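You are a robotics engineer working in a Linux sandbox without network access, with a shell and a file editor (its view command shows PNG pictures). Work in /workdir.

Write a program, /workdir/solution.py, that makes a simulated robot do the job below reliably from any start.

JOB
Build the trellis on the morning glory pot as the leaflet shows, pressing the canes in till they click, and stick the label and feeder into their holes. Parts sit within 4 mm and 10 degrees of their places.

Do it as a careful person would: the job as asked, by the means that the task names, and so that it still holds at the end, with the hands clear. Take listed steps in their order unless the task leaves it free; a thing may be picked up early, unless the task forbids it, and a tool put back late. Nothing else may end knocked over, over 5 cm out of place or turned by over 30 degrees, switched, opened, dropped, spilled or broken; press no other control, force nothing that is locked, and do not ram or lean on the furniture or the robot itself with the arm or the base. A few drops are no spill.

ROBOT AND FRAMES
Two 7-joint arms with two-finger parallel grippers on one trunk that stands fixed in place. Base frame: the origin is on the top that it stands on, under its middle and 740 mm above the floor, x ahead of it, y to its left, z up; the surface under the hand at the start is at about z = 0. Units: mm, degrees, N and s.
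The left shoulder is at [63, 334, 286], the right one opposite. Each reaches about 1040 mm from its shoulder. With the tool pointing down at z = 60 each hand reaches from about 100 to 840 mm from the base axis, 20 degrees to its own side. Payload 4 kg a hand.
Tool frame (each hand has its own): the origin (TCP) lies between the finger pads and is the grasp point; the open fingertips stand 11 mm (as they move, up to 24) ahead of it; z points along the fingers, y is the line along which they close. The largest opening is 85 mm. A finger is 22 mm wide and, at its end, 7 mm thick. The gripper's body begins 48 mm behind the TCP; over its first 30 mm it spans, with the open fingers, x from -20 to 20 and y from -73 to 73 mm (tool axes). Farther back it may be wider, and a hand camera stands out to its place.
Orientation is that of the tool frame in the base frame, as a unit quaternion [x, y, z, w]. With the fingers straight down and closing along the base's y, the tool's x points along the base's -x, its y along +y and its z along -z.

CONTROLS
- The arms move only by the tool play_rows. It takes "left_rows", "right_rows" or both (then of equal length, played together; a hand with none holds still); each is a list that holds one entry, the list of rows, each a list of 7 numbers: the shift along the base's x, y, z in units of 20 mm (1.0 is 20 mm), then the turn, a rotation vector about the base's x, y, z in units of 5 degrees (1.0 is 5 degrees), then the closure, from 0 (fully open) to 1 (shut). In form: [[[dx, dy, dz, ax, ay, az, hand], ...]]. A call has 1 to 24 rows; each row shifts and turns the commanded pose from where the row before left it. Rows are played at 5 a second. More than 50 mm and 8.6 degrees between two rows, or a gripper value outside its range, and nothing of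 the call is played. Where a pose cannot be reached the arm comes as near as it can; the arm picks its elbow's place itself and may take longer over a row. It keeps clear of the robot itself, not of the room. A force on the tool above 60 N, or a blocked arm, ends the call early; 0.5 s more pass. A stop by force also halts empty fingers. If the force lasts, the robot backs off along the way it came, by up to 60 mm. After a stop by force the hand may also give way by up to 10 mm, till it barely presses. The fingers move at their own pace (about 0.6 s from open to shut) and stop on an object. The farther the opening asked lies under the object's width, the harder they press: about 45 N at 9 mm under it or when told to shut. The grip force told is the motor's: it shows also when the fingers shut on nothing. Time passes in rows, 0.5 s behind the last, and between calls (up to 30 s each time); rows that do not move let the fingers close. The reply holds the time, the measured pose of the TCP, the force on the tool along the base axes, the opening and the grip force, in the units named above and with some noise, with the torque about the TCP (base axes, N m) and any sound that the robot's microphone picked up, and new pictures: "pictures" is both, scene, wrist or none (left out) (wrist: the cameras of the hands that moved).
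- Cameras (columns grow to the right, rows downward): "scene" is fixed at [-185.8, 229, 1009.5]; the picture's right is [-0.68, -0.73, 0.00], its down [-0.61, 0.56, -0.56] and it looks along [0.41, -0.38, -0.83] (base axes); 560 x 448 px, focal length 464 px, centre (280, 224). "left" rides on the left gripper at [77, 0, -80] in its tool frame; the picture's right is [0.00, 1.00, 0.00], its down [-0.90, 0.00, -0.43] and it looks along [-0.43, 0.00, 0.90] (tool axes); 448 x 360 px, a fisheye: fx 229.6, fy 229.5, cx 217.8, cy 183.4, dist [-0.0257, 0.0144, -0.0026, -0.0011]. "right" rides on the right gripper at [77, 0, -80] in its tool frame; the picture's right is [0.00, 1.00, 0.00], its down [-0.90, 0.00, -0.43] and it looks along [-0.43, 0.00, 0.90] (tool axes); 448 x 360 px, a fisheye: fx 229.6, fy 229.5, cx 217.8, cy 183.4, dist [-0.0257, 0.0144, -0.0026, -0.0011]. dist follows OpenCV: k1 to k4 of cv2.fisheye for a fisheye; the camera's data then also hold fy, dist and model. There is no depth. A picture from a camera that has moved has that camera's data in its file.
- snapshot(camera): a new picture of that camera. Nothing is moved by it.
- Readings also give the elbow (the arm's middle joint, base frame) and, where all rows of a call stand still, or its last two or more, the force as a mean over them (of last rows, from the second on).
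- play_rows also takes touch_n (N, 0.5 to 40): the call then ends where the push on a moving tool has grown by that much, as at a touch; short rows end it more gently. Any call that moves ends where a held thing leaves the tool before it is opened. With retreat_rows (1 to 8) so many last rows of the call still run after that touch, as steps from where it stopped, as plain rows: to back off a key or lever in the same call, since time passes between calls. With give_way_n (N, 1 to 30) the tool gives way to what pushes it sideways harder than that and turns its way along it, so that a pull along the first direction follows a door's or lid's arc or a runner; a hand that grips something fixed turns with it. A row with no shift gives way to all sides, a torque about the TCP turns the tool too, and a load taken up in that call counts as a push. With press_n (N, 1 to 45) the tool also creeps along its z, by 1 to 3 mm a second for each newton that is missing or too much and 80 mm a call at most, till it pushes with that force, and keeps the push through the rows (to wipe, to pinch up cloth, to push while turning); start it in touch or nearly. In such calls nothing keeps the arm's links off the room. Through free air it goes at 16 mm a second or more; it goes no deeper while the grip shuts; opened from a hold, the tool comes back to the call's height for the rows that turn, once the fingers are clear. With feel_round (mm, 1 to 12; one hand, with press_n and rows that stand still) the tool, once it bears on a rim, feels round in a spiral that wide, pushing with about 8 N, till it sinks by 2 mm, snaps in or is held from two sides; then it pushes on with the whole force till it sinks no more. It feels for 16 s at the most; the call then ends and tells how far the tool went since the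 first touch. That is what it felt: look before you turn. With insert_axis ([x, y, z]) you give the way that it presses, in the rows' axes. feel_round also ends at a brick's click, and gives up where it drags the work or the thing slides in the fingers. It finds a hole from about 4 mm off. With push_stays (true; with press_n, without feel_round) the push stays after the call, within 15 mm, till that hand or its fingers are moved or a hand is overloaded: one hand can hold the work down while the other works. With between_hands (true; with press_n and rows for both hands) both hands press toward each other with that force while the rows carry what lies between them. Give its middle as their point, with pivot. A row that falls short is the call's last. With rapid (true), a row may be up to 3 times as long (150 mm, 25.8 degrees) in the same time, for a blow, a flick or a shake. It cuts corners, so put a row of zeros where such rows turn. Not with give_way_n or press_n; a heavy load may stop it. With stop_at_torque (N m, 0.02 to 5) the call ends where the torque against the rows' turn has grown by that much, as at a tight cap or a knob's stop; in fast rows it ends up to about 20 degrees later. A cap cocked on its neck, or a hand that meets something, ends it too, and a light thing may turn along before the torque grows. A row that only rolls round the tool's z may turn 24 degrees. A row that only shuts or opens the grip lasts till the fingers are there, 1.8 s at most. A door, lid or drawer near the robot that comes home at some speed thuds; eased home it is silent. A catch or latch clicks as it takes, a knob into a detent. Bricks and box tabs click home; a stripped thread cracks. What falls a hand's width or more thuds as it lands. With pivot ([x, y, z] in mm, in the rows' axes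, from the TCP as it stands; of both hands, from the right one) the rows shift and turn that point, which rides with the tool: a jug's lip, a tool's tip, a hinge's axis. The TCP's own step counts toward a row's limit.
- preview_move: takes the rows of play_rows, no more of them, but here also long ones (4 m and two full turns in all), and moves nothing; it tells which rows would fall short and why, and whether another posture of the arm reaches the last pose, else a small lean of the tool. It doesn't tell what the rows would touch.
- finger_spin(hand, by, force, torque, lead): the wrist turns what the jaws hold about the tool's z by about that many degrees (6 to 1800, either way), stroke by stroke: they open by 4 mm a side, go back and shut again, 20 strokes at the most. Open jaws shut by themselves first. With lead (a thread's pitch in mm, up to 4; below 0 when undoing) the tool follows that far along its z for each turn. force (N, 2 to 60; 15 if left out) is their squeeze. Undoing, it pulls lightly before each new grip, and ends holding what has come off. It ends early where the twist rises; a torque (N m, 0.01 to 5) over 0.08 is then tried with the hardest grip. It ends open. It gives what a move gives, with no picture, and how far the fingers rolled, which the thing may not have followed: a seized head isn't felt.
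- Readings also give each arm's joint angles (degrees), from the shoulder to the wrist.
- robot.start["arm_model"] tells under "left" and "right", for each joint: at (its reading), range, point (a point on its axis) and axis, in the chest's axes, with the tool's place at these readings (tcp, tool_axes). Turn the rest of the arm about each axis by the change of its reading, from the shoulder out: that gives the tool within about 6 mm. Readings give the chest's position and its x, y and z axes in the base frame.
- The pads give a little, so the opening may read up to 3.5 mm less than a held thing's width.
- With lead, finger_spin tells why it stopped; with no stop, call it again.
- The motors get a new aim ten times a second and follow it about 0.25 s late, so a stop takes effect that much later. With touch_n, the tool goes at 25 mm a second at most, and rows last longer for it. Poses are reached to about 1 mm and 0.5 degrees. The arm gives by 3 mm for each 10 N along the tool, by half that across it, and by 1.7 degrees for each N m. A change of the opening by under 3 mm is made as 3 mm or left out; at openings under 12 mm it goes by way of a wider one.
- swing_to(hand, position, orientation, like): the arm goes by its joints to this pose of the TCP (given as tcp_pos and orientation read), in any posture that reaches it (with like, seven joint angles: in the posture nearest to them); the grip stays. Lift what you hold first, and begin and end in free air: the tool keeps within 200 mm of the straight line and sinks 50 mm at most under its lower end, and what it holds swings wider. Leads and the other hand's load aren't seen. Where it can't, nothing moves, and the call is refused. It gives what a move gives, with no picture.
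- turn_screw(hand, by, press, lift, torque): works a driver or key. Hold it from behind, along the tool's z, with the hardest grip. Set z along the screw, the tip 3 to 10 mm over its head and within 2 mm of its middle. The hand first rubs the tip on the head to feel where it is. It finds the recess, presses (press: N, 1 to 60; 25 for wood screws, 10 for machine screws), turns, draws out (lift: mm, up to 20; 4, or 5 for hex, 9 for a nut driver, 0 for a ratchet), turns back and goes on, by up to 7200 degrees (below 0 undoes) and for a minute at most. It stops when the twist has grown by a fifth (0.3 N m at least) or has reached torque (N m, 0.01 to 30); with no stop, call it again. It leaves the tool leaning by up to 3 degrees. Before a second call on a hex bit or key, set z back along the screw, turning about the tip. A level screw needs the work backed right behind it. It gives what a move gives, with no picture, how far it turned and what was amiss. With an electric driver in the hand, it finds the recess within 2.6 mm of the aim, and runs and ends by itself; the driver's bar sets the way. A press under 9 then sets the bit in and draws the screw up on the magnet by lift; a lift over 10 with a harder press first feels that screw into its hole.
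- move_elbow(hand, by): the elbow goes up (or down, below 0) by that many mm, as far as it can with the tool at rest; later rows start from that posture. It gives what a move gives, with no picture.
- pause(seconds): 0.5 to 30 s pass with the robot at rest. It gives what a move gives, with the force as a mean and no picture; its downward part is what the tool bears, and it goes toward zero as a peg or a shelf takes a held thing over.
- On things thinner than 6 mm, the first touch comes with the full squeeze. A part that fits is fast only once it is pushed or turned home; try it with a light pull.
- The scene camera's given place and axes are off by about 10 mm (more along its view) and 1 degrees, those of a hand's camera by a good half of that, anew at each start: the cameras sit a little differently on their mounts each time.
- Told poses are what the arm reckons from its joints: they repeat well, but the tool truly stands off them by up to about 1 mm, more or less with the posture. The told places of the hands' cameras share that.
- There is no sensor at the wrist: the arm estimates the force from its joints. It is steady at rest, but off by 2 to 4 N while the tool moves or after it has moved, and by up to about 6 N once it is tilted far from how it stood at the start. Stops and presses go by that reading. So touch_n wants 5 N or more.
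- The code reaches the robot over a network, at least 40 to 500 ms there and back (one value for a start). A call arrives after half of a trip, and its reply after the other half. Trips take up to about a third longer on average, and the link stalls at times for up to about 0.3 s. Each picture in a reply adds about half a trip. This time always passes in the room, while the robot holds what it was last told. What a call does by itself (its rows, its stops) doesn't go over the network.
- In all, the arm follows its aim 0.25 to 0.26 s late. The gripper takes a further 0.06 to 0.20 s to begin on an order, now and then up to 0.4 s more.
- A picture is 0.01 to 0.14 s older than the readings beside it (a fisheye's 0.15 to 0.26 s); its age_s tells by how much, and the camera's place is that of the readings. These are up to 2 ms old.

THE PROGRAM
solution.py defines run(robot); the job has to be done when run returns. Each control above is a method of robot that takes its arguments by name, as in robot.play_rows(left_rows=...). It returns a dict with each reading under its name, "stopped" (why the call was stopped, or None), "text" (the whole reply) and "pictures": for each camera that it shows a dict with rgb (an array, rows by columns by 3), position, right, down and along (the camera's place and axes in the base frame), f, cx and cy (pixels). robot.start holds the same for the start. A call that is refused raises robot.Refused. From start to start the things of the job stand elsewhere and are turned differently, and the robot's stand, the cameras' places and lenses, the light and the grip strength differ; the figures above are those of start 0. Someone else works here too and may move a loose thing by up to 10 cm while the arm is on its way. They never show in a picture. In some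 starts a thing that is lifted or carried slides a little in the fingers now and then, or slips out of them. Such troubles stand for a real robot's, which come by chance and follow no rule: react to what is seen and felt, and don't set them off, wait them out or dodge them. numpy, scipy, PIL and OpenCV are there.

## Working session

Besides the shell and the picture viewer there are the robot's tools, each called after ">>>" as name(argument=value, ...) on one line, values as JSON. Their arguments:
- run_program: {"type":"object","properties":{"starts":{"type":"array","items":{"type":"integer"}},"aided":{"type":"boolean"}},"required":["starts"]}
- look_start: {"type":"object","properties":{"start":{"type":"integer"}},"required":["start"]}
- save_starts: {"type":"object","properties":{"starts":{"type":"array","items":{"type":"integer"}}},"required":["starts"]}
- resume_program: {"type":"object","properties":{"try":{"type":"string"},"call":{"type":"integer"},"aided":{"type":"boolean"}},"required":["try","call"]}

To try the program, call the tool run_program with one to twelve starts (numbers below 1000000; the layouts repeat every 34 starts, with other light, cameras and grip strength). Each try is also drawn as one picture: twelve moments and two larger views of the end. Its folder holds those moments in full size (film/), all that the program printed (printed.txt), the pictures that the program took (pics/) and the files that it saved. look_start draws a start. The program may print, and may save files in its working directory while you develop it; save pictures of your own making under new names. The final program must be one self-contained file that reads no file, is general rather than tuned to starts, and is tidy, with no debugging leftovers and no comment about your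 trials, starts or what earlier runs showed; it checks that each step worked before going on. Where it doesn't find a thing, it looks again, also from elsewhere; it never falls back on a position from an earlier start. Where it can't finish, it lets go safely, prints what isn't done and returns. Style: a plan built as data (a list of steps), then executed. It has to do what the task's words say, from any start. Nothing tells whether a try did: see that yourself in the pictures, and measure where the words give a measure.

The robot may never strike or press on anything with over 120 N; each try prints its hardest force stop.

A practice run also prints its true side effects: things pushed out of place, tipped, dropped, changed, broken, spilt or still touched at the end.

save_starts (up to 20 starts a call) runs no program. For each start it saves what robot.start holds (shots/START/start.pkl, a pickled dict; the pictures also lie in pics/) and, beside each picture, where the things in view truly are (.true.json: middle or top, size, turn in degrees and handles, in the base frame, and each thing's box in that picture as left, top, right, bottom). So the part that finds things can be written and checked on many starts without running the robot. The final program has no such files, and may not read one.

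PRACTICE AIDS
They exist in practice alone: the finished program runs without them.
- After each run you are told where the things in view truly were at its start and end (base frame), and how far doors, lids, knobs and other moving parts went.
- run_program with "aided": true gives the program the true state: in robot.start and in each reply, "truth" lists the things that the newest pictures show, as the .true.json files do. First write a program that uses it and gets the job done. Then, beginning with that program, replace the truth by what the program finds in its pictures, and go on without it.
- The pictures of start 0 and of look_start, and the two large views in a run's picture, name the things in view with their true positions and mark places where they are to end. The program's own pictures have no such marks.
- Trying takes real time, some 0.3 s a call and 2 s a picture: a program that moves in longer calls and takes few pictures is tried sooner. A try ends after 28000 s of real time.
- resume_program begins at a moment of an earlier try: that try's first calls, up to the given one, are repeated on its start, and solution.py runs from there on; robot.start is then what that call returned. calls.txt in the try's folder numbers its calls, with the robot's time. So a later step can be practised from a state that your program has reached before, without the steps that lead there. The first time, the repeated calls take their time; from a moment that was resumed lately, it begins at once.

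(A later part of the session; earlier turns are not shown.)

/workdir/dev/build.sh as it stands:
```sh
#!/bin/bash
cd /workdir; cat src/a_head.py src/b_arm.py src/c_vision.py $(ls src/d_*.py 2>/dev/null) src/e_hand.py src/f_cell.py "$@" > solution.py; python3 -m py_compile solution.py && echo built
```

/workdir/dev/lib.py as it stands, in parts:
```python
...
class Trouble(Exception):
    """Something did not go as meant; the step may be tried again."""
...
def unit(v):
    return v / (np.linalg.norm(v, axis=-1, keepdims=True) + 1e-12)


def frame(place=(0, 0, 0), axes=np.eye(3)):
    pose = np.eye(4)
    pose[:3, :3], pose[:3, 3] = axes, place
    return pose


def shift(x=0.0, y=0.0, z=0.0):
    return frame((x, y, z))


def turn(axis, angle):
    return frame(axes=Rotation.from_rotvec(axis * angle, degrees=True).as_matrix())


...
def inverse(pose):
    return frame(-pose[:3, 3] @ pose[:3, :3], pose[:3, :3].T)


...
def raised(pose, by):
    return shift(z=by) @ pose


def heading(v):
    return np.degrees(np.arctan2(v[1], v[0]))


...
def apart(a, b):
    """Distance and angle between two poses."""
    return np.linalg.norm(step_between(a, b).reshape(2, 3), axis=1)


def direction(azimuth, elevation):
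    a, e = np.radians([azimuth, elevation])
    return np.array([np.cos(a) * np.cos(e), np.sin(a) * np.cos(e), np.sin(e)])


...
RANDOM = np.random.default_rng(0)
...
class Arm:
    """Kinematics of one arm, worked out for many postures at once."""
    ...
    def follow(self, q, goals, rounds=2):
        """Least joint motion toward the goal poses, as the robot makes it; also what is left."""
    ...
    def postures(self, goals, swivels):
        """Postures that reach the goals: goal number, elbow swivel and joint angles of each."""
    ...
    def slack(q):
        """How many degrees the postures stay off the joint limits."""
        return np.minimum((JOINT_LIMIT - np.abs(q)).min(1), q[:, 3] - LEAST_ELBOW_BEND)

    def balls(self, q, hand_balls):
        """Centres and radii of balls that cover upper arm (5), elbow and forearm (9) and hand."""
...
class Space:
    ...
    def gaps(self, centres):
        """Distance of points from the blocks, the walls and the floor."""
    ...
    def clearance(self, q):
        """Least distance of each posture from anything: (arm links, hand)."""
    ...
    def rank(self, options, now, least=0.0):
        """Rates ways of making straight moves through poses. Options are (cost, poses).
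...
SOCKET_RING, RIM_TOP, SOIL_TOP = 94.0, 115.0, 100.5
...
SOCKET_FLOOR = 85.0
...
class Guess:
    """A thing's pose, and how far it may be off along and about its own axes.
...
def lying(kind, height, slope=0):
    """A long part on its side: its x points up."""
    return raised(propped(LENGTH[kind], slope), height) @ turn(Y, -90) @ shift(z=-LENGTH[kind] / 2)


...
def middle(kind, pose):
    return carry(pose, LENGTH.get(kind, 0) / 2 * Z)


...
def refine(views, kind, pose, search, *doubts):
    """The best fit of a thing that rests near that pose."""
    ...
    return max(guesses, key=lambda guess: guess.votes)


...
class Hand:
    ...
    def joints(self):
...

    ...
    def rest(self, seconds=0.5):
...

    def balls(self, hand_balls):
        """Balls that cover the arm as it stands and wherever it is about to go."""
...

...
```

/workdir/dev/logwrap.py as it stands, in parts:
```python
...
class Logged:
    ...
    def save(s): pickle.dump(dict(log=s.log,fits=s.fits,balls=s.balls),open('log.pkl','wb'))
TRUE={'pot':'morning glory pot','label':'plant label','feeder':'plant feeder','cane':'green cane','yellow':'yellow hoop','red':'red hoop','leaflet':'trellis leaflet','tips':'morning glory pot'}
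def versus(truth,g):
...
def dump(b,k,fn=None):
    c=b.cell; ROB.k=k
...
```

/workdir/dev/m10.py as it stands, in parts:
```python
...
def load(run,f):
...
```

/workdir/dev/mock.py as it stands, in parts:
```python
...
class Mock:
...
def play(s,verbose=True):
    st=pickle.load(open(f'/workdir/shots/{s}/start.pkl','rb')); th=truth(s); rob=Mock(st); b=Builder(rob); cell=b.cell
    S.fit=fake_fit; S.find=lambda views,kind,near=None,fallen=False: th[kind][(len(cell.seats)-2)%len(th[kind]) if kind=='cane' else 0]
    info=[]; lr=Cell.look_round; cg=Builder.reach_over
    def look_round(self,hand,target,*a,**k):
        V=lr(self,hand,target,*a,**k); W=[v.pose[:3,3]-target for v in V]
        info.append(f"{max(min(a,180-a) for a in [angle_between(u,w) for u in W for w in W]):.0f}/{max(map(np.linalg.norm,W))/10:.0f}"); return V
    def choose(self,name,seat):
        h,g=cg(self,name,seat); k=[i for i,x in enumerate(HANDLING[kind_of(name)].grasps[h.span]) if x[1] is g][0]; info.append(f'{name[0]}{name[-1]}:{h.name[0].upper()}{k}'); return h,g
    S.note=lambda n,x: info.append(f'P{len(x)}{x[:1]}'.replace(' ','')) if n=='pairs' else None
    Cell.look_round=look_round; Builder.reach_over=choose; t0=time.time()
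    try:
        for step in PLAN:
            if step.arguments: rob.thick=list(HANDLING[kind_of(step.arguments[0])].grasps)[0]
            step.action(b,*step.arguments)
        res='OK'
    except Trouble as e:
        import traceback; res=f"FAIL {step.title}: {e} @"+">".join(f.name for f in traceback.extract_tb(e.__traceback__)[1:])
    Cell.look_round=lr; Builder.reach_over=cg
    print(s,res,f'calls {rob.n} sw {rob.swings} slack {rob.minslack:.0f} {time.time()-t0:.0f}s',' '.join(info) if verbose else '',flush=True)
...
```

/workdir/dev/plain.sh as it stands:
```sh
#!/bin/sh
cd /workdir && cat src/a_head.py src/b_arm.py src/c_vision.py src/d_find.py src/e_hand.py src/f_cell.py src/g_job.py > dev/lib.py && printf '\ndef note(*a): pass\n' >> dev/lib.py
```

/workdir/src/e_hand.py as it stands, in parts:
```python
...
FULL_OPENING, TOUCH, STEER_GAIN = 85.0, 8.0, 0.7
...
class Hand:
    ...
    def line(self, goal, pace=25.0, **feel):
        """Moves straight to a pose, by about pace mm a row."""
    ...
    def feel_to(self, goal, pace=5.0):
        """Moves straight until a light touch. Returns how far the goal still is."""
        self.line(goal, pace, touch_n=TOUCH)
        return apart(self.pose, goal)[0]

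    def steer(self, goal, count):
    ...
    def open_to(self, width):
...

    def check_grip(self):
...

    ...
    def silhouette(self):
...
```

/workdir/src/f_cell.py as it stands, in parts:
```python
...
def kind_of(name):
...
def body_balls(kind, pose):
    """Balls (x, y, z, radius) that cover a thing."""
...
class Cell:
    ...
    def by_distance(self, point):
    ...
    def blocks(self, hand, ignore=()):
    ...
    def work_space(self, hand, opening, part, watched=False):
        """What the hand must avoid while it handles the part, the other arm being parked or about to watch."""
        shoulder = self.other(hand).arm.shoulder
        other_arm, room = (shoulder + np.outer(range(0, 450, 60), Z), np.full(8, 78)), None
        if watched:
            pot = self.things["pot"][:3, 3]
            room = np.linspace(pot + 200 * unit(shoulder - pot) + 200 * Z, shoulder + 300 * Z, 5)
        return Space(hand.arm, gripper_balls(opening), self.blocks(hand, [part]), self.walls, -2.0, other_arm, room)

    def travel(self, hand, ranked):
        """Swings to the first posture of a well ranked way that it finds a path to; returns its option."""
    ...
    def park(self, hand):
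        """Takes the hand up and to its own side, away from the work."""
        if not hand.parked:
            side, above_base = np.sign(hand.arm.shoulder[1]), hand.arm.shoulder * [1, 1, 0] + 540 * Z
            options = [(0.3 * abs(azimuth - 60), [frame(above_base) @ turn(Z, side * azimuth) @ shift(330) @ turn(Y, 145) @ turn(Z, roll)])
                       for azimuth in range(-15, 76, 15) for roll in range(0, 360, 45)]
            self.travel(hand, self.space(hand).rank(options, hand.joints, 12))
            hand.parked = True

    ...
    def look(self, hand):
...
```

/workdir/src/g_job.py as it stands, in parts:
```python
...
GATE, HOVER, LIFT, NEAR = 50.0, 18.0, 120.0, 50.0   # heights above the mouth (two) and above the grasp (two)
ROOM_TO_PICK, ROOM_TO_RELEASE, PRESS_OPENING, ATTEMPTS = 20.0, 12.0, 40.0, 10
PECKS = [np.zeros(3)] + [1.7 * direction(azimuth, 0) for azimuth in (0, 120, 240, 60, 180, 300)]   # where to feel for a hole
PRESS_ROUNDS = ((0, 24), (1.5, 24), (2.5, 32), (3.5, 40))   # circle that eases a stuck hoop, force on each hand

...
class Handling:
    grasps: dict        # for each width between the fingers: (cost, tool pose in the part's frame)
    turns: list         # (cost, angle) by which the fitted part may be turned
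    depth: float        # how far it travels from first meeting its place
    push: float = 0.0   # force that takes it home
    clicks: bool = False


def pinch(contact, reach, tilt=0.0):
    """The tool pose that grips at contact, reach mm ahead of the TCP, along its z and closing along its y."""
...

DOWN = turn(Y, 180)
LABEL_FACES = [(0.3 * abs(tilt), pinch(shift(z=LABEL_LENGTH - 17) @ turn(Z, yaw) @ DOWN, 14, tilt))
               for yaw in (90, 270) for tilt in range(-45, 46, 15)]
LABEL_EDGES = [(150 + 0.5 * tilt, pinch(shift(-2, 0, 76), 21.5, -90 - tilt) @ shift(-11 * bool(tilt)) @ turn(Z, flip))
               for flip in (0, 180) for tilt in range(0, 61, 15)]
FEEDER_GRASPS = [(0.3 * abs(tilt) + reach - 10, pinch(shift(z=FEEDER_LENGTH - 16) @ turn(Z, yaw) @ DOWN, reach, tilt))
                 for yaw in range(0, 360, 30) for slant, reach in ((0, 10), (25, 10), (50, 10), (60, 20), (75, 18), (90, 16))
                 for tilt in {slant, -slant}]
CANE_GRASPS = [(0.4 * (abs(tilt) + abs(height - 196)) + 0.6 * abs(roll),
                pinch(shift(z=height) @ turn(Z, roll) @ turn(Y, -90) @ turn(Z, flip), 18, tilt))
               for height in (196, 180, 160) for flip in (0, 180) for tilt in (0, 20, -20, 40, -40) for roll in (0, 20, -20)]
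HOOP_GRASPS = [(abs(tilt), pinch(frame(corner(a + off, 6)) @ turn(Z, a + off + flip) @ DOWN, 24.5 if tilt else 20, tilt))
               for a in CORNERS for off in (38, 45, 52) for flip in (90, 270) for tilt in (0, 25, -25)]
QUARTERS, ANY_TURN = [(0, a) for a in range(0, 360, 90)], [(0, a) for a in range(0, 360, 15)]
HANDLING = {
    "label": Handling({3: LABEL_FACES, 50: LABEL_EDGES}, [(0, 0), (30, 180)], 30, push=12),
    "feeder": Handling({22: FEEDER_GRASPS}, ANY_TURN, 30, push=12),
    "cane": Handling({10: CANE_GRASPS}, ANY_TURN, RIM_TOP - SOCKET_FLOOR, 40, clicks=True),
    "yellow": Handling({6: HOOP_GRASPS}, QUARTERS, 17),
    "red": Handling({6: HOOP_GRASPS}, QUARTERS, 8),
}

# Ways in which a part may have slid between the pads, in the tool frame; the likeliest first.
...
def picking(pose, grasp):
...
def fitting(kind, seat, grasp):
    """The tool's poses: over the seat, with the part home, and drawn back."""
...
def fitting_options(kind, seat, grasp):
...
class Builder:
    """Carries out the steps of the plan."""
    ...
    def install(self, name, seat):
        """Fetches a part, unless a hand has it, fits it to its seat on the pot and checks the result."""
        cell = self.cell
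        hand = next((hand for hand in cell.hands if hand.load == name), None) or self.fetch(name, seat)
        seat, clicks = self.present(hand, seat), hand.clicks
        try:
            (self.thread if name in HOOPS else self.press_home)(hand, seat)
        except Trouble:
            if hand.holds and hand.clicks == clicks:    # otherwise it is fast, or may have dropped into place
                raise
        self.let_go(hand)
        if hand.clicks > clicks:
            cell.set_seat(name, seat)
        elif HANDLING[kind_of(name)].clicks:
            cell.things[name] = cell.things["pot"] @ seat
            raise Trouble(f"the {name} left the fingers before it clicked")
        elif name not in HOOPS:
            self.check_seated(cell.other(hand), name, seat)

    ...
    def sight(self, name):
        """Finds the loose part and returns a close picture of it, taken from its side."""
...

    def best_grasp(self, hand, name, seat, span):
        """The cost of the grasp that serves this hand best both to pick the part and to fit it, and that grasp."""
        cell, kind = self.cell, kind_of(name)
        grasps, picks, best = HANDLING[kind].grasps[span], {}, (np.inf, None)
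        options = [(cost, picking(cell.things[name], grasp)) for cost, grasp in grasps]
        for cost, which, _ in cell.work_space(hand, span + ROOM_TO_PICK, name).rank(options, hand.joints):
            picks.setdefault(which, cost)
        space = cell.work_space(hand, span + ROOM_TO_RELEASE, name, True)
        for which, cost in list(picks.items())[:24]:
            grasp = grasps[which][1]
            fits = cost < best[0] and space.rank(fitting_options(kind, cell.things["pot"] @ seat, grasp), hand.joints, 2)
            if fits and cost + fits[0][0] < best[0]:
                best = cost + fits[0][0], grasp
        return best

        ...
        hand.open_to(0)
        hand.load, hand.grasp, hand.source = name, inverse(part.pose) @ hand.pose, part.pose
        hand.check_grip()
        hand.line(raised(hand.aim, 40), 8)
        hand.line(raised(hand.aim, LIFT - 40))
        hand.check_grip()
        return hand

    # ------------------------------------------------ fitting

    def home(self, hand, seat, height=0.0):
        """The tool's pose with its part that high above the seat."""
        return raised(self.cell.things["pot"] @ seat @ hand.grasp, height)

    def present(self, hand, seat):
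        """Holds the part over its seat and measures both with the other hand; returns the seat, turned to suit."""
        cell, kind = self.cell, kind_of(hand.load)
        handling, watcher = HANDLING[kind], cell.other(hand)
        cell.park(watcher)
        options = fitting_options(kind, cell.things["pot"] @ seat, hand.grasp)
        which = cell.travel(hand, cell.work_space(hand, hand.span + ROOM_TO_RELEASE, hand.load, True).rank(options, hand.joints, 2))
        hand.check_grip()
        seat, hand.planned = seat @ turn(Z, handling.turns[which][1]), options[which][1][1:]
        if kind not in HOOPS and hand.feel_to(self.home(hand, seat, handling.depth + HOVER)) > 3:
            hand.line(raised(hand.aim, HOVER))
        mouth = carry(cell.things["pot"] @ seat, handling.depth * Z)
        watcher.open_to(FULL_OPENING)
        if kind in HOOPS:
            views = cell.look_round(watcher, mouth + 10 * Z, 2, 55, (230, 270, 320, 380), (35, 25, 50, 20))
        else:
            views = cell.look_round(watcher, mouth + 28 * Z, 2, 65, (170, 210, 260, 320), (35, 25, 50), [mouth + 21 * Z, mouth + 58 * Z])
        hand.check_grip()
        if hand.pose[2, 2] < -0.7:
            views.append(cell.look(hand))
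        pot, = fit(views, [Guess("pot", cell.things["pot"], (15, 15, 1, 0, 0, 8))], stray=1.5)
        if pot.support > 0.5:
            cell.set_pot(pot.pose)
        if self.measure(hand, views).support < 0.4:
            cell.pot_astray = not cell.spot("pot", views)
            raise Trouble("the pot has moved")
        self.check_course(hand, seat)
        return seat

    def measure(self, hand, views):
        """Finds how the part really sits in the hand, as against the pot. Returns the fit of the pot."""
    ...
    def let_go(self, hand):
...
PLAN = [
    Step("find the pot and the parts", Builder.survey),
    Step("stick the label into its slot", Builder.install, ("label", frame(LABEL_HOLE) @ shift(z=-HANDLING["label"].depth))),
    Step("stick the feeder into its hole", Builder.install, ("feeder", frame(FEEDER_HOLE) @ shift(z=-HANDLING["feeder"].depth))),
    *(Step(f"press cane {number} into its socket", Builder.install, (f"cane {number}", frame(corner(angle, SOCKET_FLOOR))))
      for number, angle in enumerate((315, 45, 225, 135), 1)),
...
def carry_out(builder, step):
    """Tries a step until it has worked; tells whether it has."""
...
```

```bash
cd /workdir; export OMP_NUM_THREADS=1 OPENBLAS_NUM_THREADS=1; python3 - <<'E'
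def sub(p,old,new):
    s=open(p).read(); assert s.count(old)==1,(p,old,s.count(old)); open(p,'w').write(s.replace(old,new))
e='src/e_hand.py'; f='src/f_cell.py'; g='src/g_job.py'
sub(e,'''        """Moves straight until a light touch. Returns how far the goal still is."""
        self.line(goal, pace, touch_n=TOUCH)
        return apart(self.pose, goal)[0]
''','''        """Moves straight until a light touch is felt twice at one place. Returns how far the goal still is."""
        left = np.inf
        for _ in range(5):
            stopped = self.line(goal, pace, touch_n=TOUCH)["stopped"]
            before, left = left, apart(self.pose, goal)[0]
            if not stopped or before - left < 1.5:
                break
        return left
''')
sub(g,'''PECKS = [np.zeros(3)] + [1.7 * direction(azimuth, 0) for azimuth in (0, 120, 240, 60, 180, 300)]   # where to feel for a hole
''','''PECKS = [0.85 * np.sqrt(k) * direction(137.5 * k, 0) for k in range(10)]     # where to feel for a hole
''')
sub(g,'''    grasps: dict        # for each width between the fingers: (cost, tool pose in the part's frame)
''','''    span: float         # its width between the fingers
    grasps: list        # (cost, tool pose in the part's frame)
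''')
sub(g,'''    clicks: bool = False
''','''    clicks: bool = False
    makeshifts: tuple = ()  # (span, tool pose) that pick it up after a fall and leave its head free for the other hand
''')
sub(g,'''LABEL_EDGES = [(150 + 0.5 * tilt, pinch(shift(-2, 0, 76), 21.5, -90 - tilt) @ shift(-11 * bool(tilt)) @ turn(Z, flip))
               for flip in (0, 180) for tilt in range(0, 61, 15)]
''','')
sub(g,'''DOWN = turn(Y, 180)
''','''def across(height, span, reach):
    return [(span, pinch(shift(z=height) @ turn(Y, -90) @ turn(Z, flip), reach)) for flip in (0, 180)]


DOWN = turn(Y, 180)
''')
sub(g,'''    "label": Handling({3: LABEL_FACES, 50: LABEL_EDGES}, [(0, 0), (30, 180)], 30, push=12),
    "feeder": Handling({22: FEEDER_GRASPS}, ANY_TURN, 30, push=12),
    "cane": Handling({10: CANE_GRASPS}, ANY_TURN, RIM_TOP - SOCKET_FLOOR, 40, clicks=True),
    "yellow": Handling({6: HOOP_GRASPS}, QUARTERS, 17),
    "red": Handling({6: HOOP_GRASPS}, QUARTERS, 8),
}
''','''    "label": Handling(3, LABEL_FACES, [(0, 0), (30, 180)], 30, push=12, makeshifts=across(30, 12, 20)),
    "feeder": Handling(22, FEEDER_GRASPS, ANY_TURN, 30, push=12, makeshifts=across(55, 22, 16)),
    "cane": Handling(10, CANE_GRASPS, ANY_TURN, RIM_TOP - SOCKET_FLOOR, push=40, clicks=True),
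    "yellow": Handling(6, HOOP_GRASPS, QUARTERS, 17),
    "red": Handling(6, HOOP_GRASPS, QUARTERS, 8),
}
MEETINGS = [shift(x, y, 260) @ turn(Z, yaw) for x in (340, 440) for y in (-100, 0, 100) for yaw in range(0, 360, 15)]
''')
s=open(g).read()
a=s.index('    def best_grasp('); b=s.index('    # ------------------------------------------------ fitting')
s=s[:a]+'''    def ways_to_fit(self, hand, name, seat, grasp):
        kind = kind_of(name)
        space = self.cell.work_space(hand, HANDLING[kind].span + ROOM_TO_RELEASE, name, watched=True)
        return space.rank(fitting_options(kind, self.cell.things["pot"] @ seat, grasp), hand.joints, 2)

    def best_grasp(self, hand, name, seat):
        """The cost of the grasp that serves this hand best both to pick the part and to fit it, and that grasp."""
        cell, handling, picks, best = self.cell, HANDLING[kind_of(name)], {}, (np.inf, None)
        options = [(cost, picking(cell.things[name], grasp)) for cost, grasp in handling.grasps]
        for cost, which, _ in cell.work_space(hand, handling.span + ROOM_TO_PICK, name).rank(options, hand.joints):
            picks.setdefault(which, cost)
        for which, cost in list(picks.items())[:24]:
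            grasp = handling.grasps[which][1]
            fits = cost < best[0] and self.ways_to_fit(hand, name, seat, grasp)
            if fits and cost + fits[0][0] < best[0]:
                best = cost + fits[0][0], grasp
        return best

    def reach_over(self, name, seat):
        """Brings the better placed free hand near the part; returns it and its grasp."""
        cell, handling = self.cell, HANDLING[kind_of(name)]
        free = [hand for hand in cell.by_distance(cell.things["pot"][:3, 3]) if not hand.load]
        rated = sorted(((hand, *self.best_grasp(hand, name, seat)) for hand in free), key=lambda choice: choice[1])
        choices = [(hand, handling.span, grasp) for hand, _, grasp in rated if grasp is not None]
        if len(free) == 2:
            choices += [(hand, *makeshift) for hand in reversed(free) for makeshift in handling.makeshifts]
        for hand, span, grasp in choices:
            with suppress(NoWay):
                cell.park(cell.other(hand))
                hand.open_to(span + ROOM_TO_PICK)
                way = [(0, picking(cell.things[name], grasp))]
                cell.travel(hand, cell.work_space(hand, span + ROOM_TO_PICK, name).rank(way, hand.joints))
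                if hand.feel_to(raised(cell.things[name] @ grasp, NEAR)) > 3:
                    raise Trouble(f"something is in the way to the {name}")
                hand.span = span
                return hand, grasp
        raise Trouble(f"no hand can both pick and fit the {name}")

    def grip(self, hand, name, grasp):
        pose = self.cell.things[name]
        for room in (ROOM_TO_PICK, ROOM_TO_PICK / 2):
            hand.line(raised(pose @ grasp, NEAR - 15), 10)
            hand.open_to(hand.span + room)
            if hand.feel_to(pose @ grasp) < 4:
                break
        else:
            raise Trouble(f"the fingers don't get round the {name}")
        hand.open_to(0)
        hand.load, hand.grasp, hand.source = name, inverse(pose) @ hand.pose, pose
        hand.check_grip()

    def fetch(self, name, seat):
        """Finds the part, looks again from just above it, and lifts it; returns the hand that has it."""
        cell, kind = self.cell, kind_of(name)
        side_view, pose = self.sight(name), cell.things[name]
        hand, grasp = self.reach_over(name, seat)
        views = [side_view, cell.look(hand)]
        part = max((refine(views, kind, pose, search, 3, 3) for search in (4, 14)), key=lambda guess: guess.votes)
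        if part.support < 0.4:
            del cell.things[name]
            raise Trouble(f"the {name} is not where it was seen")
        cell.things[name] = self.last_seen[kind] = part.pose
        if (apart(part.pose @ grasp, pose @ grasp) > (15, 8)).any():
            raise Trouble(f"the {name} lies otherwise than it seemed")
        self.grip(hand, name, grasp)
        hand.line(raised(hand.aim, 40), 8)
        hand.line(raised(hand.aim, LIFT - 40))
        hand.check_grip()
        return hand

    def pass_on(self, giver, seat):
        """Holds the part upright for the other hand to take; returns that hand."""
        cell, name, taker = self.cell, giver.load, self.cell.other(giver)
        cell.park(taker)
        options = [(RANDOM.uniform(0, 20), [place @ giver.grasp]) for place in MEETINGS]
        cell.travel(giver, cell.space(giver).rank(options, giver.joints, 15))
        giver.check_grip()
        target = middle(kind_of(name), giver.pose @ inverse(giver.grasp)) + 20 * Z
        self.measure(giver, cell.look_round(taker, target, 2, 65, (170, 210, 260, 320), (35, 25, 50), [target + 20 * Z]))
        cell.things[name] = giver.pose @ inverse(giver.grasp)
        _, grasp = self.reach_over(name, seat)
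        self.grip(taker, name, grasp)
        self.let_go(giver)
        return taker

'''+s[b:]
open(g,'w').write(s)
sub(g,'''        seat, clicks = self.present(hand, seat), hand.clicks
''','''        if not self.ways_to_fit(hand, name, seat, hand.grasp):
            hand = self.pass_on(hand, seat)
        seat, clicks = self.present(hand, seat), hand.clicks
''')
sub(g,'''        options = fitting_options(kind, cell.things["pot"] @ seat, hand.grasp)
        which = cell.travel(hand, cell.work_space(hand, hand.span + ROOM_TO_RELEASE, hand.load, True).rank(options, hand.joints, 2))
        hand.check_grip()
        seat, hand.planned = seat @ turn(Z, handling.turns[which][1]), options[which][1][1:]
''','''        which = cell.travel(hand, self.ways_to_fit(hand, hand.load, seat, hand.grasp))
        hand.check_grip()
        seat = seat @ turn(Z, handling.turns[which][1])
        hand.planned = fitting(kind, cell.things["pot"] @ seat, hand.grasp)[1:]
''')
sub(f,'''        """What the hand must avoid while it handles the part, the other arm being parked or about to watch."""
        shoulder = self.other(hand).arm.shoulder
        other_arm, room = (shoulder + np.outer(range(0, 450, 60), Z), np.full(8, 78)), None
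        if watched:
            pot = self.things["pot"][:3, 3]
            room = np.linspace(pot + 200 * unit(shoulder - pot) + 200 * Z, shoulder + 300 * Z, 5)
''','''        """What the hand must avoid while it handles the part. The other arm is parked, will watch, or holds the part."""
        other = self.other(hand)
        shoulder, pot = other.arm.shoulder, self.things["pot"][:3, 3]
        other_arm, room = (shoulder + np.outer(range(0, 450, 60), Z), np.full(8, 78)), None
        if watched:
            room = np.linspace(pot + 200 * unit(shoulder - pot) + 200 * Z, shoulder + 300 * Z, 5)
        elif other.load:
            other_arm = other.silhouette()
''')
sub(f,'''        """Takes the hand up and to its own side, away from the work."""
        if not hand.parked:''','''        """Takes an empty hand up and to its own side, away from the work."""
        if not hand.parked and not hand.load:''')
sub('dev/mock.py',"list(HANDLING[kind_of(step.arguments[0])].grasps)[0]","HANDLING[kind_of(step.arguments[0])].span")
sub('dev/mock.py',".grasps[h.span]) if",".grasps) if")
E
sh dev/plain.sh; cat > dev/m13.py <<'E'
from m10 import *
S.fit=fake_fit; rng=np.random.default_rng(int(sys.argv[1]))
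for run in sys.argv[2:]:
    for name,k in(('label',1),('feeder',2)):
        out=''
        while len(out)<5:
            rob,b,_=load(run,'state1'); c=b.cell; th=dict(c.things); seat=PLAN[k].arguments[1]
            if k==2: del c.things['label']
            sp=c.space(c.hands[0]); sp.blocks=c.blocks(c.hands[0],[name,'yellow','red']); sp.floor=-99
            p=frame(th[name][:3,3]*[1,1,0]+direction(rng.uniform(0,360),0)*rng.uniform(30,160))@turn(Z,rng.uniform(0,360))@lying(name,{1:1.5,2:11}[k])
            B=body_balls(name,p)
            if (sp.gaps(B[:,:3])-B[:,3]).min()<0: continue
            c.things[name]=b.last_seen[name]=p; log=[]; g0=Builder.grip
            def grip(self,h,n,g): rob.thick=h.span; log.append(h.name[0]); g0(self,h,n,g)
            Builder.grip=grip; Builder.sight=lambda *a:None; S.refine=lambda v,kind,pose,*a: Guess(kind,pose,(),0,[1],100)
            try: b.install(name,seat); out+='D' if len(log)==1 else 'H'
            except Trouble as e: out+='-' if not log else '.' if 'no hand' in str(e) else '?'; print('   ',run,name,middle(name,p),log,e) if log else 0
            Builder.grip=g0
        print(run[-7:],name,out,flush=True)
E
cd dev; (python3 m13.py 1 038_start47 038_start48 038_start50 > /tmp/a & python3 m13.py 2 038_start51 038_start53 035_start3 > /tmp/b; wait); cat /tmp/a /tmp/b
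```

```text
start47 label --HHH
start47 feeder DDDD-
start48 label HHH-H
start48 feeder --H-D
start50 label -----
start50 feeder DDDHH
start51 label -HHHH
start51 feeder DHHDD
start53 label -H-HH
start53 feeder HHHDH
    035_start3 label [ 434.3 -796.6    1.5] ['r'] no hand can both pick and fit the label
_start3 label -.---
_start3 feeder -DD-D
```

```bash
cd /workdir/dev; export OMP_NUM_THREADS=1 OPENBLAS_NUM_THREADS=1; cat > m14.py <<'E'
from m10 import *
rng=np.random.default_rng(1)
for run in sys.argv[1:]:
    rob,b,_=load(run,'state1'); c=b.cell; th=dict(c.things); name='label'; print(run,'walls',c.walls,'pot',th['pot'][:2,3],'holder',th['holder'][:2,3]); n=0
    while n<10:
        sp=c.space(c.hands[0]); sp.blocks=c.blocks(c.hands[0],[name,'yellow','red']); sp.floor=-99
        p=frame(th[name][:3,3]*[1,1,0]+direction(rng.uniform(0,360),0)*rng.uniform(30,160))@turn(Z,rng.uniform(0,360))@lying(name,1.5)
        B=body_balls(name,p)
        if (sp.gaps(B[:,:3])-B[:,3]).min()<0: continue
        n+=1; c.things[name]=p; r=[]
        for h in c.hands:
            for span,g in HANDLING[name].makeshifts:
                s=c.work_space(h,span+20,name); ok=bool(s.rank([(0,picking(p,g))],h.joints)); _,_,q=h.arm.postures((p@g)[None],np.arange(-75,76,15.))
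                if ok: r.append('ok')
                elif not len(q): r.append('noIK')
                else:
                    l,hd=s.clearance(q); C,R=h.arm.balls(q[:1],s.hand_balls); i=np.argmin((s.gaps(C)-R)[0,14:]); r.append(f'l{l.max():.0f} h{hd.max():.0f} b{i}')
        print('  ',(p@g)[:2,3],round(heading(p[:2,2])),r)
E
python3 m14.py 038_start50 038_start53
```

```text
038_start50 walls (np.float64(740.0), np.float64(-425.0)) pot [406.4 140.3] holder [561.2 109.2]
   [615.3 124.3] -28 ['ok', 'ok', 'l71 h0 b17', 'l71 h0 b11']
   [673.2 158.6] 14 ['l22 h-42 b6', 'ok', 'noIK', 'noIK']
   [667.9 106.6] 15 ['l28 h-36 b6', 'l27 h-12 b6', 'noIK', 'noIK']
   [566.9 187.4] 169 ['l33 h-22 b6', 'l33 h-6 b8', 'l32 h-22 b6', 'l32 h-6 b8']
   [642.9 167.9] -15 ['l42 h-11 b6', 'ok', 'noIK', 'noIK']
   [674.8 171.7] 127 ['l19 h-12 b6', 'l19 h-12 b6', 'noIK', 'noIK']
   [639.6  32.3] -10 ['l56 h-9 b6', 'l56 h-7 b6', 'l53 h-9 b6', 'l53 h-7 b6']
   [532.3  18. ] -79 ['ok', 'ok', 'ok', 'ok']
   [616.  80.] 32 ['ok', 'ok', 'ok', 'ok']
   [690.1 150.9] 151 ['l6 h0 b8', 'l6 h-50 b6', 'noIK', 'noIK']
038_start53 walls (np.float64(740.0), np.float64(-475.0)) pot [404.6  91.1] holder [529.7   5.7]
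   [ 588.4 -104. ] 58 ['ok', 'ok', 'ok', 'ok']
   [535.9 180.8] -104 ['l49 h-6 b4', 'l49 h-26 b6', 'l49 h-6 b4', 'l49 h-26 b6']
   [563.2 117.8] -66 ['ok', 'l60 h-5 b6', 'ok', 'l74 h-5 b6']
   [580.1  46.1] -28 ['ok', 'l112 h-10 b6', 'ok', 'l112 h-10 b6']
   [606.5 116.1] -43 ['ok', 'ok', 'ok', 'ok']
   [497.9 -70.7] -25 ['l137 h-17 b25', 'l134 h-17 b16', 'l128 h-17 b25', 'l128 h-17 b16']
   [609.6 -59.7] 112 ['ok', 'ok', 'ok', 'ok']
   [589.8  49.8] -88 ['l105 h-1 b14', 'l105 h-1 b23', 'l103 h-1 b14', 'l103 h-1 b23']
   [586.9  50.6] 95 ['l107 h-3 b23', 'l107 h-3 b14', 'l104 h-3 b23', 'l104 h-3 b14']
   [661.2  -0.3] 105 ['ok', 'ok', 'ok', 'ok']
```

```bash
cd /workdir; cat > dev/drops3.py <<'E'
_fetch=Builder.fetch; DROPPED={}
def fetch(b,name,seat):
    h=_fetch(b,name,seat); c=b.cell; k=kind_of(name); n=DROPPED[name]=DROPPED.get(name,0)+1
    if n>2 or (n==2 and h.source[2,2]<.9): return h
    rng=b.rng; held=h.pose@inverse(h.grasp); m=middle(k,held)
    if n==2:
        for _ in range(300):
            d=direction(rng.uniform(0,360),0)*rng.uniform(50,130); yaw=rng.uniform(-40,40)
            mv=frame(m+d+20*Z)@turn(Z,yaw)@frame(-m); to=mv@h.aim; p=m+d
            if np.linalg.norm((p-c.things['pot'][:3,3])[:2])<190 or not 180<p[0]<c.walls[0]-150: continue
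            if c.space(h).rank([(0,[h.aim,to])],h.joints,8) and Arm.slack(h.arm.follow(h.joints[None],to[None],8)[0])[0]>3: break
        else: print('NO DROP PLACE'); return h
        h.line(raised(h.aim,20)); h.feel_to(to,15); h.feel_to(raised(h.aim,-rng.uniform(0,60)),15)
    with suppress(Trouble): h.open_to(h.span+5)
    h.rest(1.5); h.open_to(0); h.rest(); h.check_grip(); return h
Builder.fetch=fetch
_sight=Builder.sight
def sight(b,name):
    v=_sight(b,name); k=kind_of(name); p=b.cell.things[name]
    if name in DROPPED: print('SIGHT',name,versus(ROB.truth,Guess(k,p,())))
    return v
Builder.sight=sight
ATTEMPTS=6
def run(robot):
    global ROB
    ROB=robot=Logged(robot); b=Builder(robot); b.rng=np.random.default_rng(int(abs(robot.start['left_tcp_pos'][0])*10)); res=[]
    robot.busy=lambda:list(TRUE.values())
    try:
        for k in (0,1,2):
            dump(b,k); ok=carry_out(b,PLAN[k]); res.append(int(ok))
            if not ok: carry_out(b,PLAN[-1])
    except Exception: print(traceback.format_exc())
    robot.save(); print('='*3000+'RESULT',res)
E
dev/build.sh src/g_job.py dev/logwrap.py dev/drops3.py
```

```text
built
```

>>> run_program(starts=[35,36,39,40,42,44], aided=true)

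```text
start 35: the program ran to its end; ended at 703 s after 321 calls; force stops 0; side effects: none; picture: runs/039_start35/film.png
truly, at the start (base frame, mm): yellow hoop middle [252.0, -212.0, 6.0], turned 18.0 degrees; red hoop middle [527.0, -224.0, 6.0], turned -148.0 degrees; plant label middle [571.0, 65.0, 51.0], turned -71.0 degrees; plant feeder middle [591.0, 6.0, 62.0], turned -71.0 degrees; green cane middle [259.0, 377.0, 17.0], turned 180.0 degrees; green cane middle [301.0, 377.0, 17.0], turned 0.0 degrees; green cane middle [345.0, 377.0, 17.0], turned 0.0 degrees; green cane middle [389.0, 377.0, 17.0], turned 0.0 degrees; trellis leaflet middle [561.0, 475.0, 133.0], turned -81.0 degrees; morning glory pot middle [355.0, 90.0, 106.0], turned -90.0 degrees; cane rest middle [324.0, 374.0, 8.0], turned -90.0 degrees; label block middle [581.0, 36.0, 18.0], turned -71.0 degrees
truly, at the end (base frame, mm): yellow hoop middle [252.0, -212.0, 6.0], turned 18.0 degrees; red hoop middle [527.0, -224.0, 6.0], turned -148.0 degrees; plant label middle [469.0, 97.0, 2.0], turned -108.0 degrees; plant feeder middle [458.0, -59.0, 12.0], turned -63.0 degrees; green cane middle [259.0, 377.0, 17.0], turned 180.0 degrees; green cane middle [301.0, 377.0, 17.0], turned 0.0 degrees; green cane middle [345.0, 377.0, 17.0], turned 0.0 degrees; green cane middle [389.0, 377.0, 17.0], turned 0.0 degrees
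================================================================================================================================================================================================================================================================================================================================================================================================================================================================================================================================================================================================================================================================================================================================================================================================================================================================================================================================================================================================================================================================================================================================================================================================================================================================================================================================================================================================================================================================================================================================================================================================================================================================================================================================================================================================================================================================================================================================================================================================================================================================================================================================================================================================================================================================================================================================================================================================================================================================================================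===================================================================================RESULT [1, 0, 0]

start 36: the program ran to its end; ended at 716 s after 341 calls; force stops 0; side effects: none; picture: runs/039_start36/film.png
truly, at the start (base frame, mm): yellow hoop middle [312.0, -466.0, 6.0], turned -81.0 degrees; red hoop middle [550.0, -610.0, 6.0], turned -9.0 degrees; plant label middle [525.0, -349.0, 51.0], turned -70.0 degrees; plant feeder middle [546.0, -407.0, 62.0], turned -70.0 degrees; green cane middle [151.0, 81.0, 17.0], turned 173.0 degrees; green cane middle [192.0, 76.0, 17.0], turned -7.0 degrees; green cane middle [236.0, 71.0, 17.0], turned -7.0 degrees; green cane middle [280.0, 66.0, 17.0], turned -7.0 degrees; trellis leaflet middle [547.0, 151.0, 133.0], turned -97.0 degrees; morning glory pot middle [405.0, -210.0, 106.0], turned -90.0 degrees; label block middle [535.0, -378.0, 18.0], turned -70.0 degrees
truly, at the end (base frame, mm): yellow hoop middle [275.0, -384.0, 6.0], turned -80.0 degrees; red hoop middle [550.0, -611.0, 6.0], turned -9.0 degrees; plant label middle [290.0, 701.0, 34.0], turned 118.0 degrees; plant feeder middle [717.0, -466.0, 12.0], turned 26.0 degrees; green cane middle [151.0, 81.0, 17.0], turned 173.0 degrees; green cane middle [192.0, 76.0, 17.0], turned -7.0 degrees; green cane middle [236.0, 71.0, 17.0], turned -7.0 degrees; green cane middle [280.0, 66.0, 17.0], turned -7.0 degrees
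================================================================================================================================================================================================================================================================================================================================================================================================================================================================================================================================================================================================================================================================================================================================================================================================================================================================================================================================================================================================================================================================================================================================================================================================================================================================================================================================================================================================================================================================================================================================================================================================================================================================================================================================================================================================================================================================================================================================================================================================================================================================================================================================================================================================================================================================================================================================================================================================================================================================================================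===================================================================================RESULT [1, 0, 0]

start 39: the program ran to its end; ended at 762 s after 324 calls; force stops 0; side effects: none; picture: runs/039_start39/film.png
truly, at the start (base frame, mm): yellow hoop middle [314.0, -155.0, 6.0], turned 2.0 degrees; red hoop middle [603.0, -333.0, 6.0], turned -93.0 degrees; plant label middle [529.0, -92.0, 51.0], turned -107.0 degrees; plant feeder middle [510.0, -151.0, 62.0], turned -107.0 degrees; green cane middle [233.0, 323.0, 17.0], turned -173.0 degrees; green cane middle [275.0, 328.0, 17.0], turned 7.0 degrees; green cane middle [319.0, 334.0, 17.0], turned 7.0 degrees; green cane middle [362.0, 340.0, 17.0], turned 7.0 degrees; morning glory pot middle [405.0, 90.0, 106.0], turned -90.0 degrees; cane rest middle [298.0, 329.0, 8.0], turned -83.0 degrees; label block middle [520.0, -120.0, 18.0], turned -107.0 degrees; trellis leaflet middle [568.0, 474.0, 133.0], turned -83.0 degrees
truly, at the end (base frame, mm): yellow hoop middle [314.0, -155.0, 6.0], turned 2.0 degrees; red hoop middle [603.0, -332.0, 6.0], turned -93.0 degrees; plant label middle [240.0, 613.0, 2.0], turned -14.0 degrees; plant feeder middle [566.0, -275.0, 15.0], turned -145.0 degrees; green cane middle [233.0, 323.0, 17.0], turned -173.0 degrees; green cane middle [275.0, 328.0, 17.0], turned 7.0 degrees; green cane middle [319.0, 334.0, 17.0], turned 7.0 degrees; green cane middle [362.0, 340.0, 17.0], turned 7.0 degrees
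================================================================================================================================================================================================================================================================================================================================================================================================================================================================================================================================================================================================================================================================================================================================================================================================================================================================================================================================================================================================================================================================================================================================================================================================================================================================================================================================================================================================================================================================================================================================================================================================================================================================================================================================================================================================================================================================================================================================================================================================================================================================================================================================================================================================================================================================================================================================================================================================================================================================================================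===================================================================================RESULT [1, 0, 0]

start 40: the program ran to its end; ended at 498 s after 244 calls; force stops 0; side effects: none; picture: runs/039_start40/film.png
truly, at the start (base frame, mm): yellow hoop middle [349.0, -501.0, 6.0], turned -89.0 degrees; red hoop middle [586.0, -584.0, 6.0], turned -81.0 degrees; plant label middle [571.0, -291.0, 51.0], turned -74.0 degrees; plant feeder middle [588.0, -351.0, 62.0], turned -74.0 degrees; green cane middle [154.0, 84.0, 17.0], turned 168.0 degrees; green cane middle [196.0, 74.0, 17.0], turned -12.0 degrees; green cane middle [239.0, 65.0, 17.0], turned -12.0 degrees; green cane middle [281.0, 55.0, 17.0], turned -12.0 degrees; morning glory pot middle [405.0, -210.0, 106.0], turned -90.0 degrees; trellis leaflet middle [573.0, 109.0, 133.0], turned -93.0 degrees; label block middle [579.0, -320.0, 18.0], turned -74.0 degrees
truly, at the end (base frame, mm): yellow hoop middle [349.0, -501.0, 6.0], turned -89.0 degrees; red hoop middle [586.0, -584.0, 6.0], turned -81.0 degrees; plant label middle [363.0, -189.0, 115.0], turned -90.0 degrees; plant feeder middle [530.0, -327.0, 30.0], turned -83.0 degrees; green cane middle [154.0, 84.0, 17.0], turned 168.0 degrees; green cane middle [196.0, 74.0, 17.0], turned -12.0 degrees; green cane middle [239.0, 65.0, 17.0], turned -12.0 degrees; green cane middle [281.0, 55.0, 17.0], turned -12.0 degrees
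================================================================================================================================================================================================================================================================================================================================================================================================================================================================================================================================================================================================================================================================================================================================================================================================================================================================================================================================================================================================================================================================================================================================================================================================================================================================================================================================================================================================================================================================================================================================================================================================================================================================================================================================================================================================================================================================================================================================================================================================================================================================================================================================================================================================================================================================================================================================================================================================================================================================================================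===================================================================================RESULT [1, 1, 0]

start 42: the program ran to its end; ended at 552 s after 292 calls; force stops 0; side effects: none; picture: runs/039_start42/film.png
truly, at the start (base frame, mm): yellow hoop middle [279.0, -160.0, 6.0], turned -67.0 degrees; red hoop middle [569.0, -300.0, 6.0], turned 165.0 degrees; plant label middle [566.0, -62.0, 51.0], turned -93.0 degrees; plant feeder middle [562.0, -124.0, 62.0], turned -93.0 degrees; green cane middle [241.0, 399.0, 17.0], turned -157.0 degrees; green cane middle [280.0, 415.0, 17.0], turned 23.0 degrees; green cane middle [320.0, 432.0, 17.0], turned 23.0 degrees; green cane middle [361.0, 449.0, 17.0], turned 23.0 degrees; trellis leaflet middle [553.0, 435.0, 133.0], turned -90.0 degrees; morning glory pot middle [405.0, 90.0, 106.0], turned -90.0 degrees; label block middle [565.0, -92.0, 18.0], turned -93.0 degrees; cane rest middle [302.0, 422.0, 8.0], turned -67.0 degrees
truly, at the end (base frame, mm): yellow hoop middle [279.0, -160.0, 6.0], turned -67.0 degrees; red hoop middle [569.0, -300.0, 6.0], turned 165.0 degrees; plant label middle [484.0, -91.0, 2.0], turned -143.0 degrees; plant feeder middle [380.0, 56.0, 126.0], turned -107.0 degrees; green cane middle [241.0, 399.0, 17.0], turned -157.0 degrees; green cane middle [280.0, 415.0, 17.0], turned 23.0 degrees; green cane middle [320.0, 432.0, 17.0], turned 23.0 degrees; green cane middle [361.0, 449.0, 17.0], turned 23.0 degrees; morning glory pot middle [405.0, 90.0, 106.0], turned -90.0 degrees; label block middle [594.0, -91.0, 18.0], turned -118.0 degrees; cane rest middle [302.0, 422.0, 8.0], turned -67.0 degrees
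================================================================================================================================================================================================================================================================================================================================================================================================================================================================================================================================================================================================================================================================================================================================================================================================================================================================================================================================================================================================================================================================================================================================================================================================================================================================================================================================================================================================================================================================================================================================================================================================================================================================================================================================================================================================================================================================================================================================================================================================================================================================================================================================================================================================================================================================================================================================================================================================================================================================================================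===================================================================================RESULT [1, 0, 1]

start 44: the program ran to its end; ended at 748 s after 329 calls; force stops 0; side effects: none; picture: runs/039_start44/film.png
truly, at the start (base frame, mm): yellow hoop middle [178.0, -75.0, 6.0], turned -176.0 degrees; red hoop middle [506.0, -337.0, 6.0], turned -87.0 degrees; plant label middle [440.0, -116.0, 51.0], turned -71.0 degrees; plant feeder middle [459.0, -175.0, 62.0], turned -71.0 degrees; green cane middle [245.0, 379.0, 17.0], turned -166.0 degrees; green cane middle [286.0, 390.0, 17.0], turned 14.0 degrees; green cane middle [329.0, 400.0, 17.0], turned 14.0 degrees; green cane middle [371.0, 411.0, 17.0], turned 14.0 degrees; morning glory pot middle [405.0, 90.0, 106.0], turned -90.0 degrees; trellis leaflet middle [543.0, 462.0, 133.0], turned -85.0 degrees; label block middle [450.0, -145.0, 18.0], turned -71.0 degrees; cane rest middle [309.0, 393.0, 8.0], turned -76.0 degrees
truly, at the end (base frame, mm): yellow hoop middle [178.0, -75.0, 6.0], turned -176.0 degrees; red hoop middle [506.0, -337.0, 6.0], turned -87.0 degrees; plant label middle [363.0, 110.0, 115.0], turned -88.0 degrees; plant feeder middle [381.0, 54.0, 126.0], turned -51.0 degrees; green cane middle [245.0, 379.0, 17.0], turned -166.0 degrees; green cane middle [286.0, 390.0, 17.0], turned 14.0 degrees; green cane middle [329.0, 400.0, 17.0], turned 14.0 degrees; green cane middle [371.0, 411.0, 17.0], turned 14.0 degrees; morning glory pot middle [405.0, 90.0, 106.0], turned -90.0 degrees; label block middle [442.0, -147.0, 18.0], turned -69.0 degrees; cane rest middle [309.0, 393.0, 8.0], turned -76.0 degrees; trellis leaflet middle [543.0, 462.0,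 133.0], turned -85.0 degrees
==================================================================================================================================================================================================================================================================================================================================================================================================================================================================================================================================================================================================================================================================================================================================================================================================================================================================================================================================================================================================================================================================================================================================================================================================================================================================================================================================================================================================================================================================================================================================================================================================================================================================================================================================================================================================================================================================================================================================================================================================================================================================================================================================================================================================================================================================================================================================================================================================================================================================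=================================================================================================================RESULT [1, 1, 1]
```

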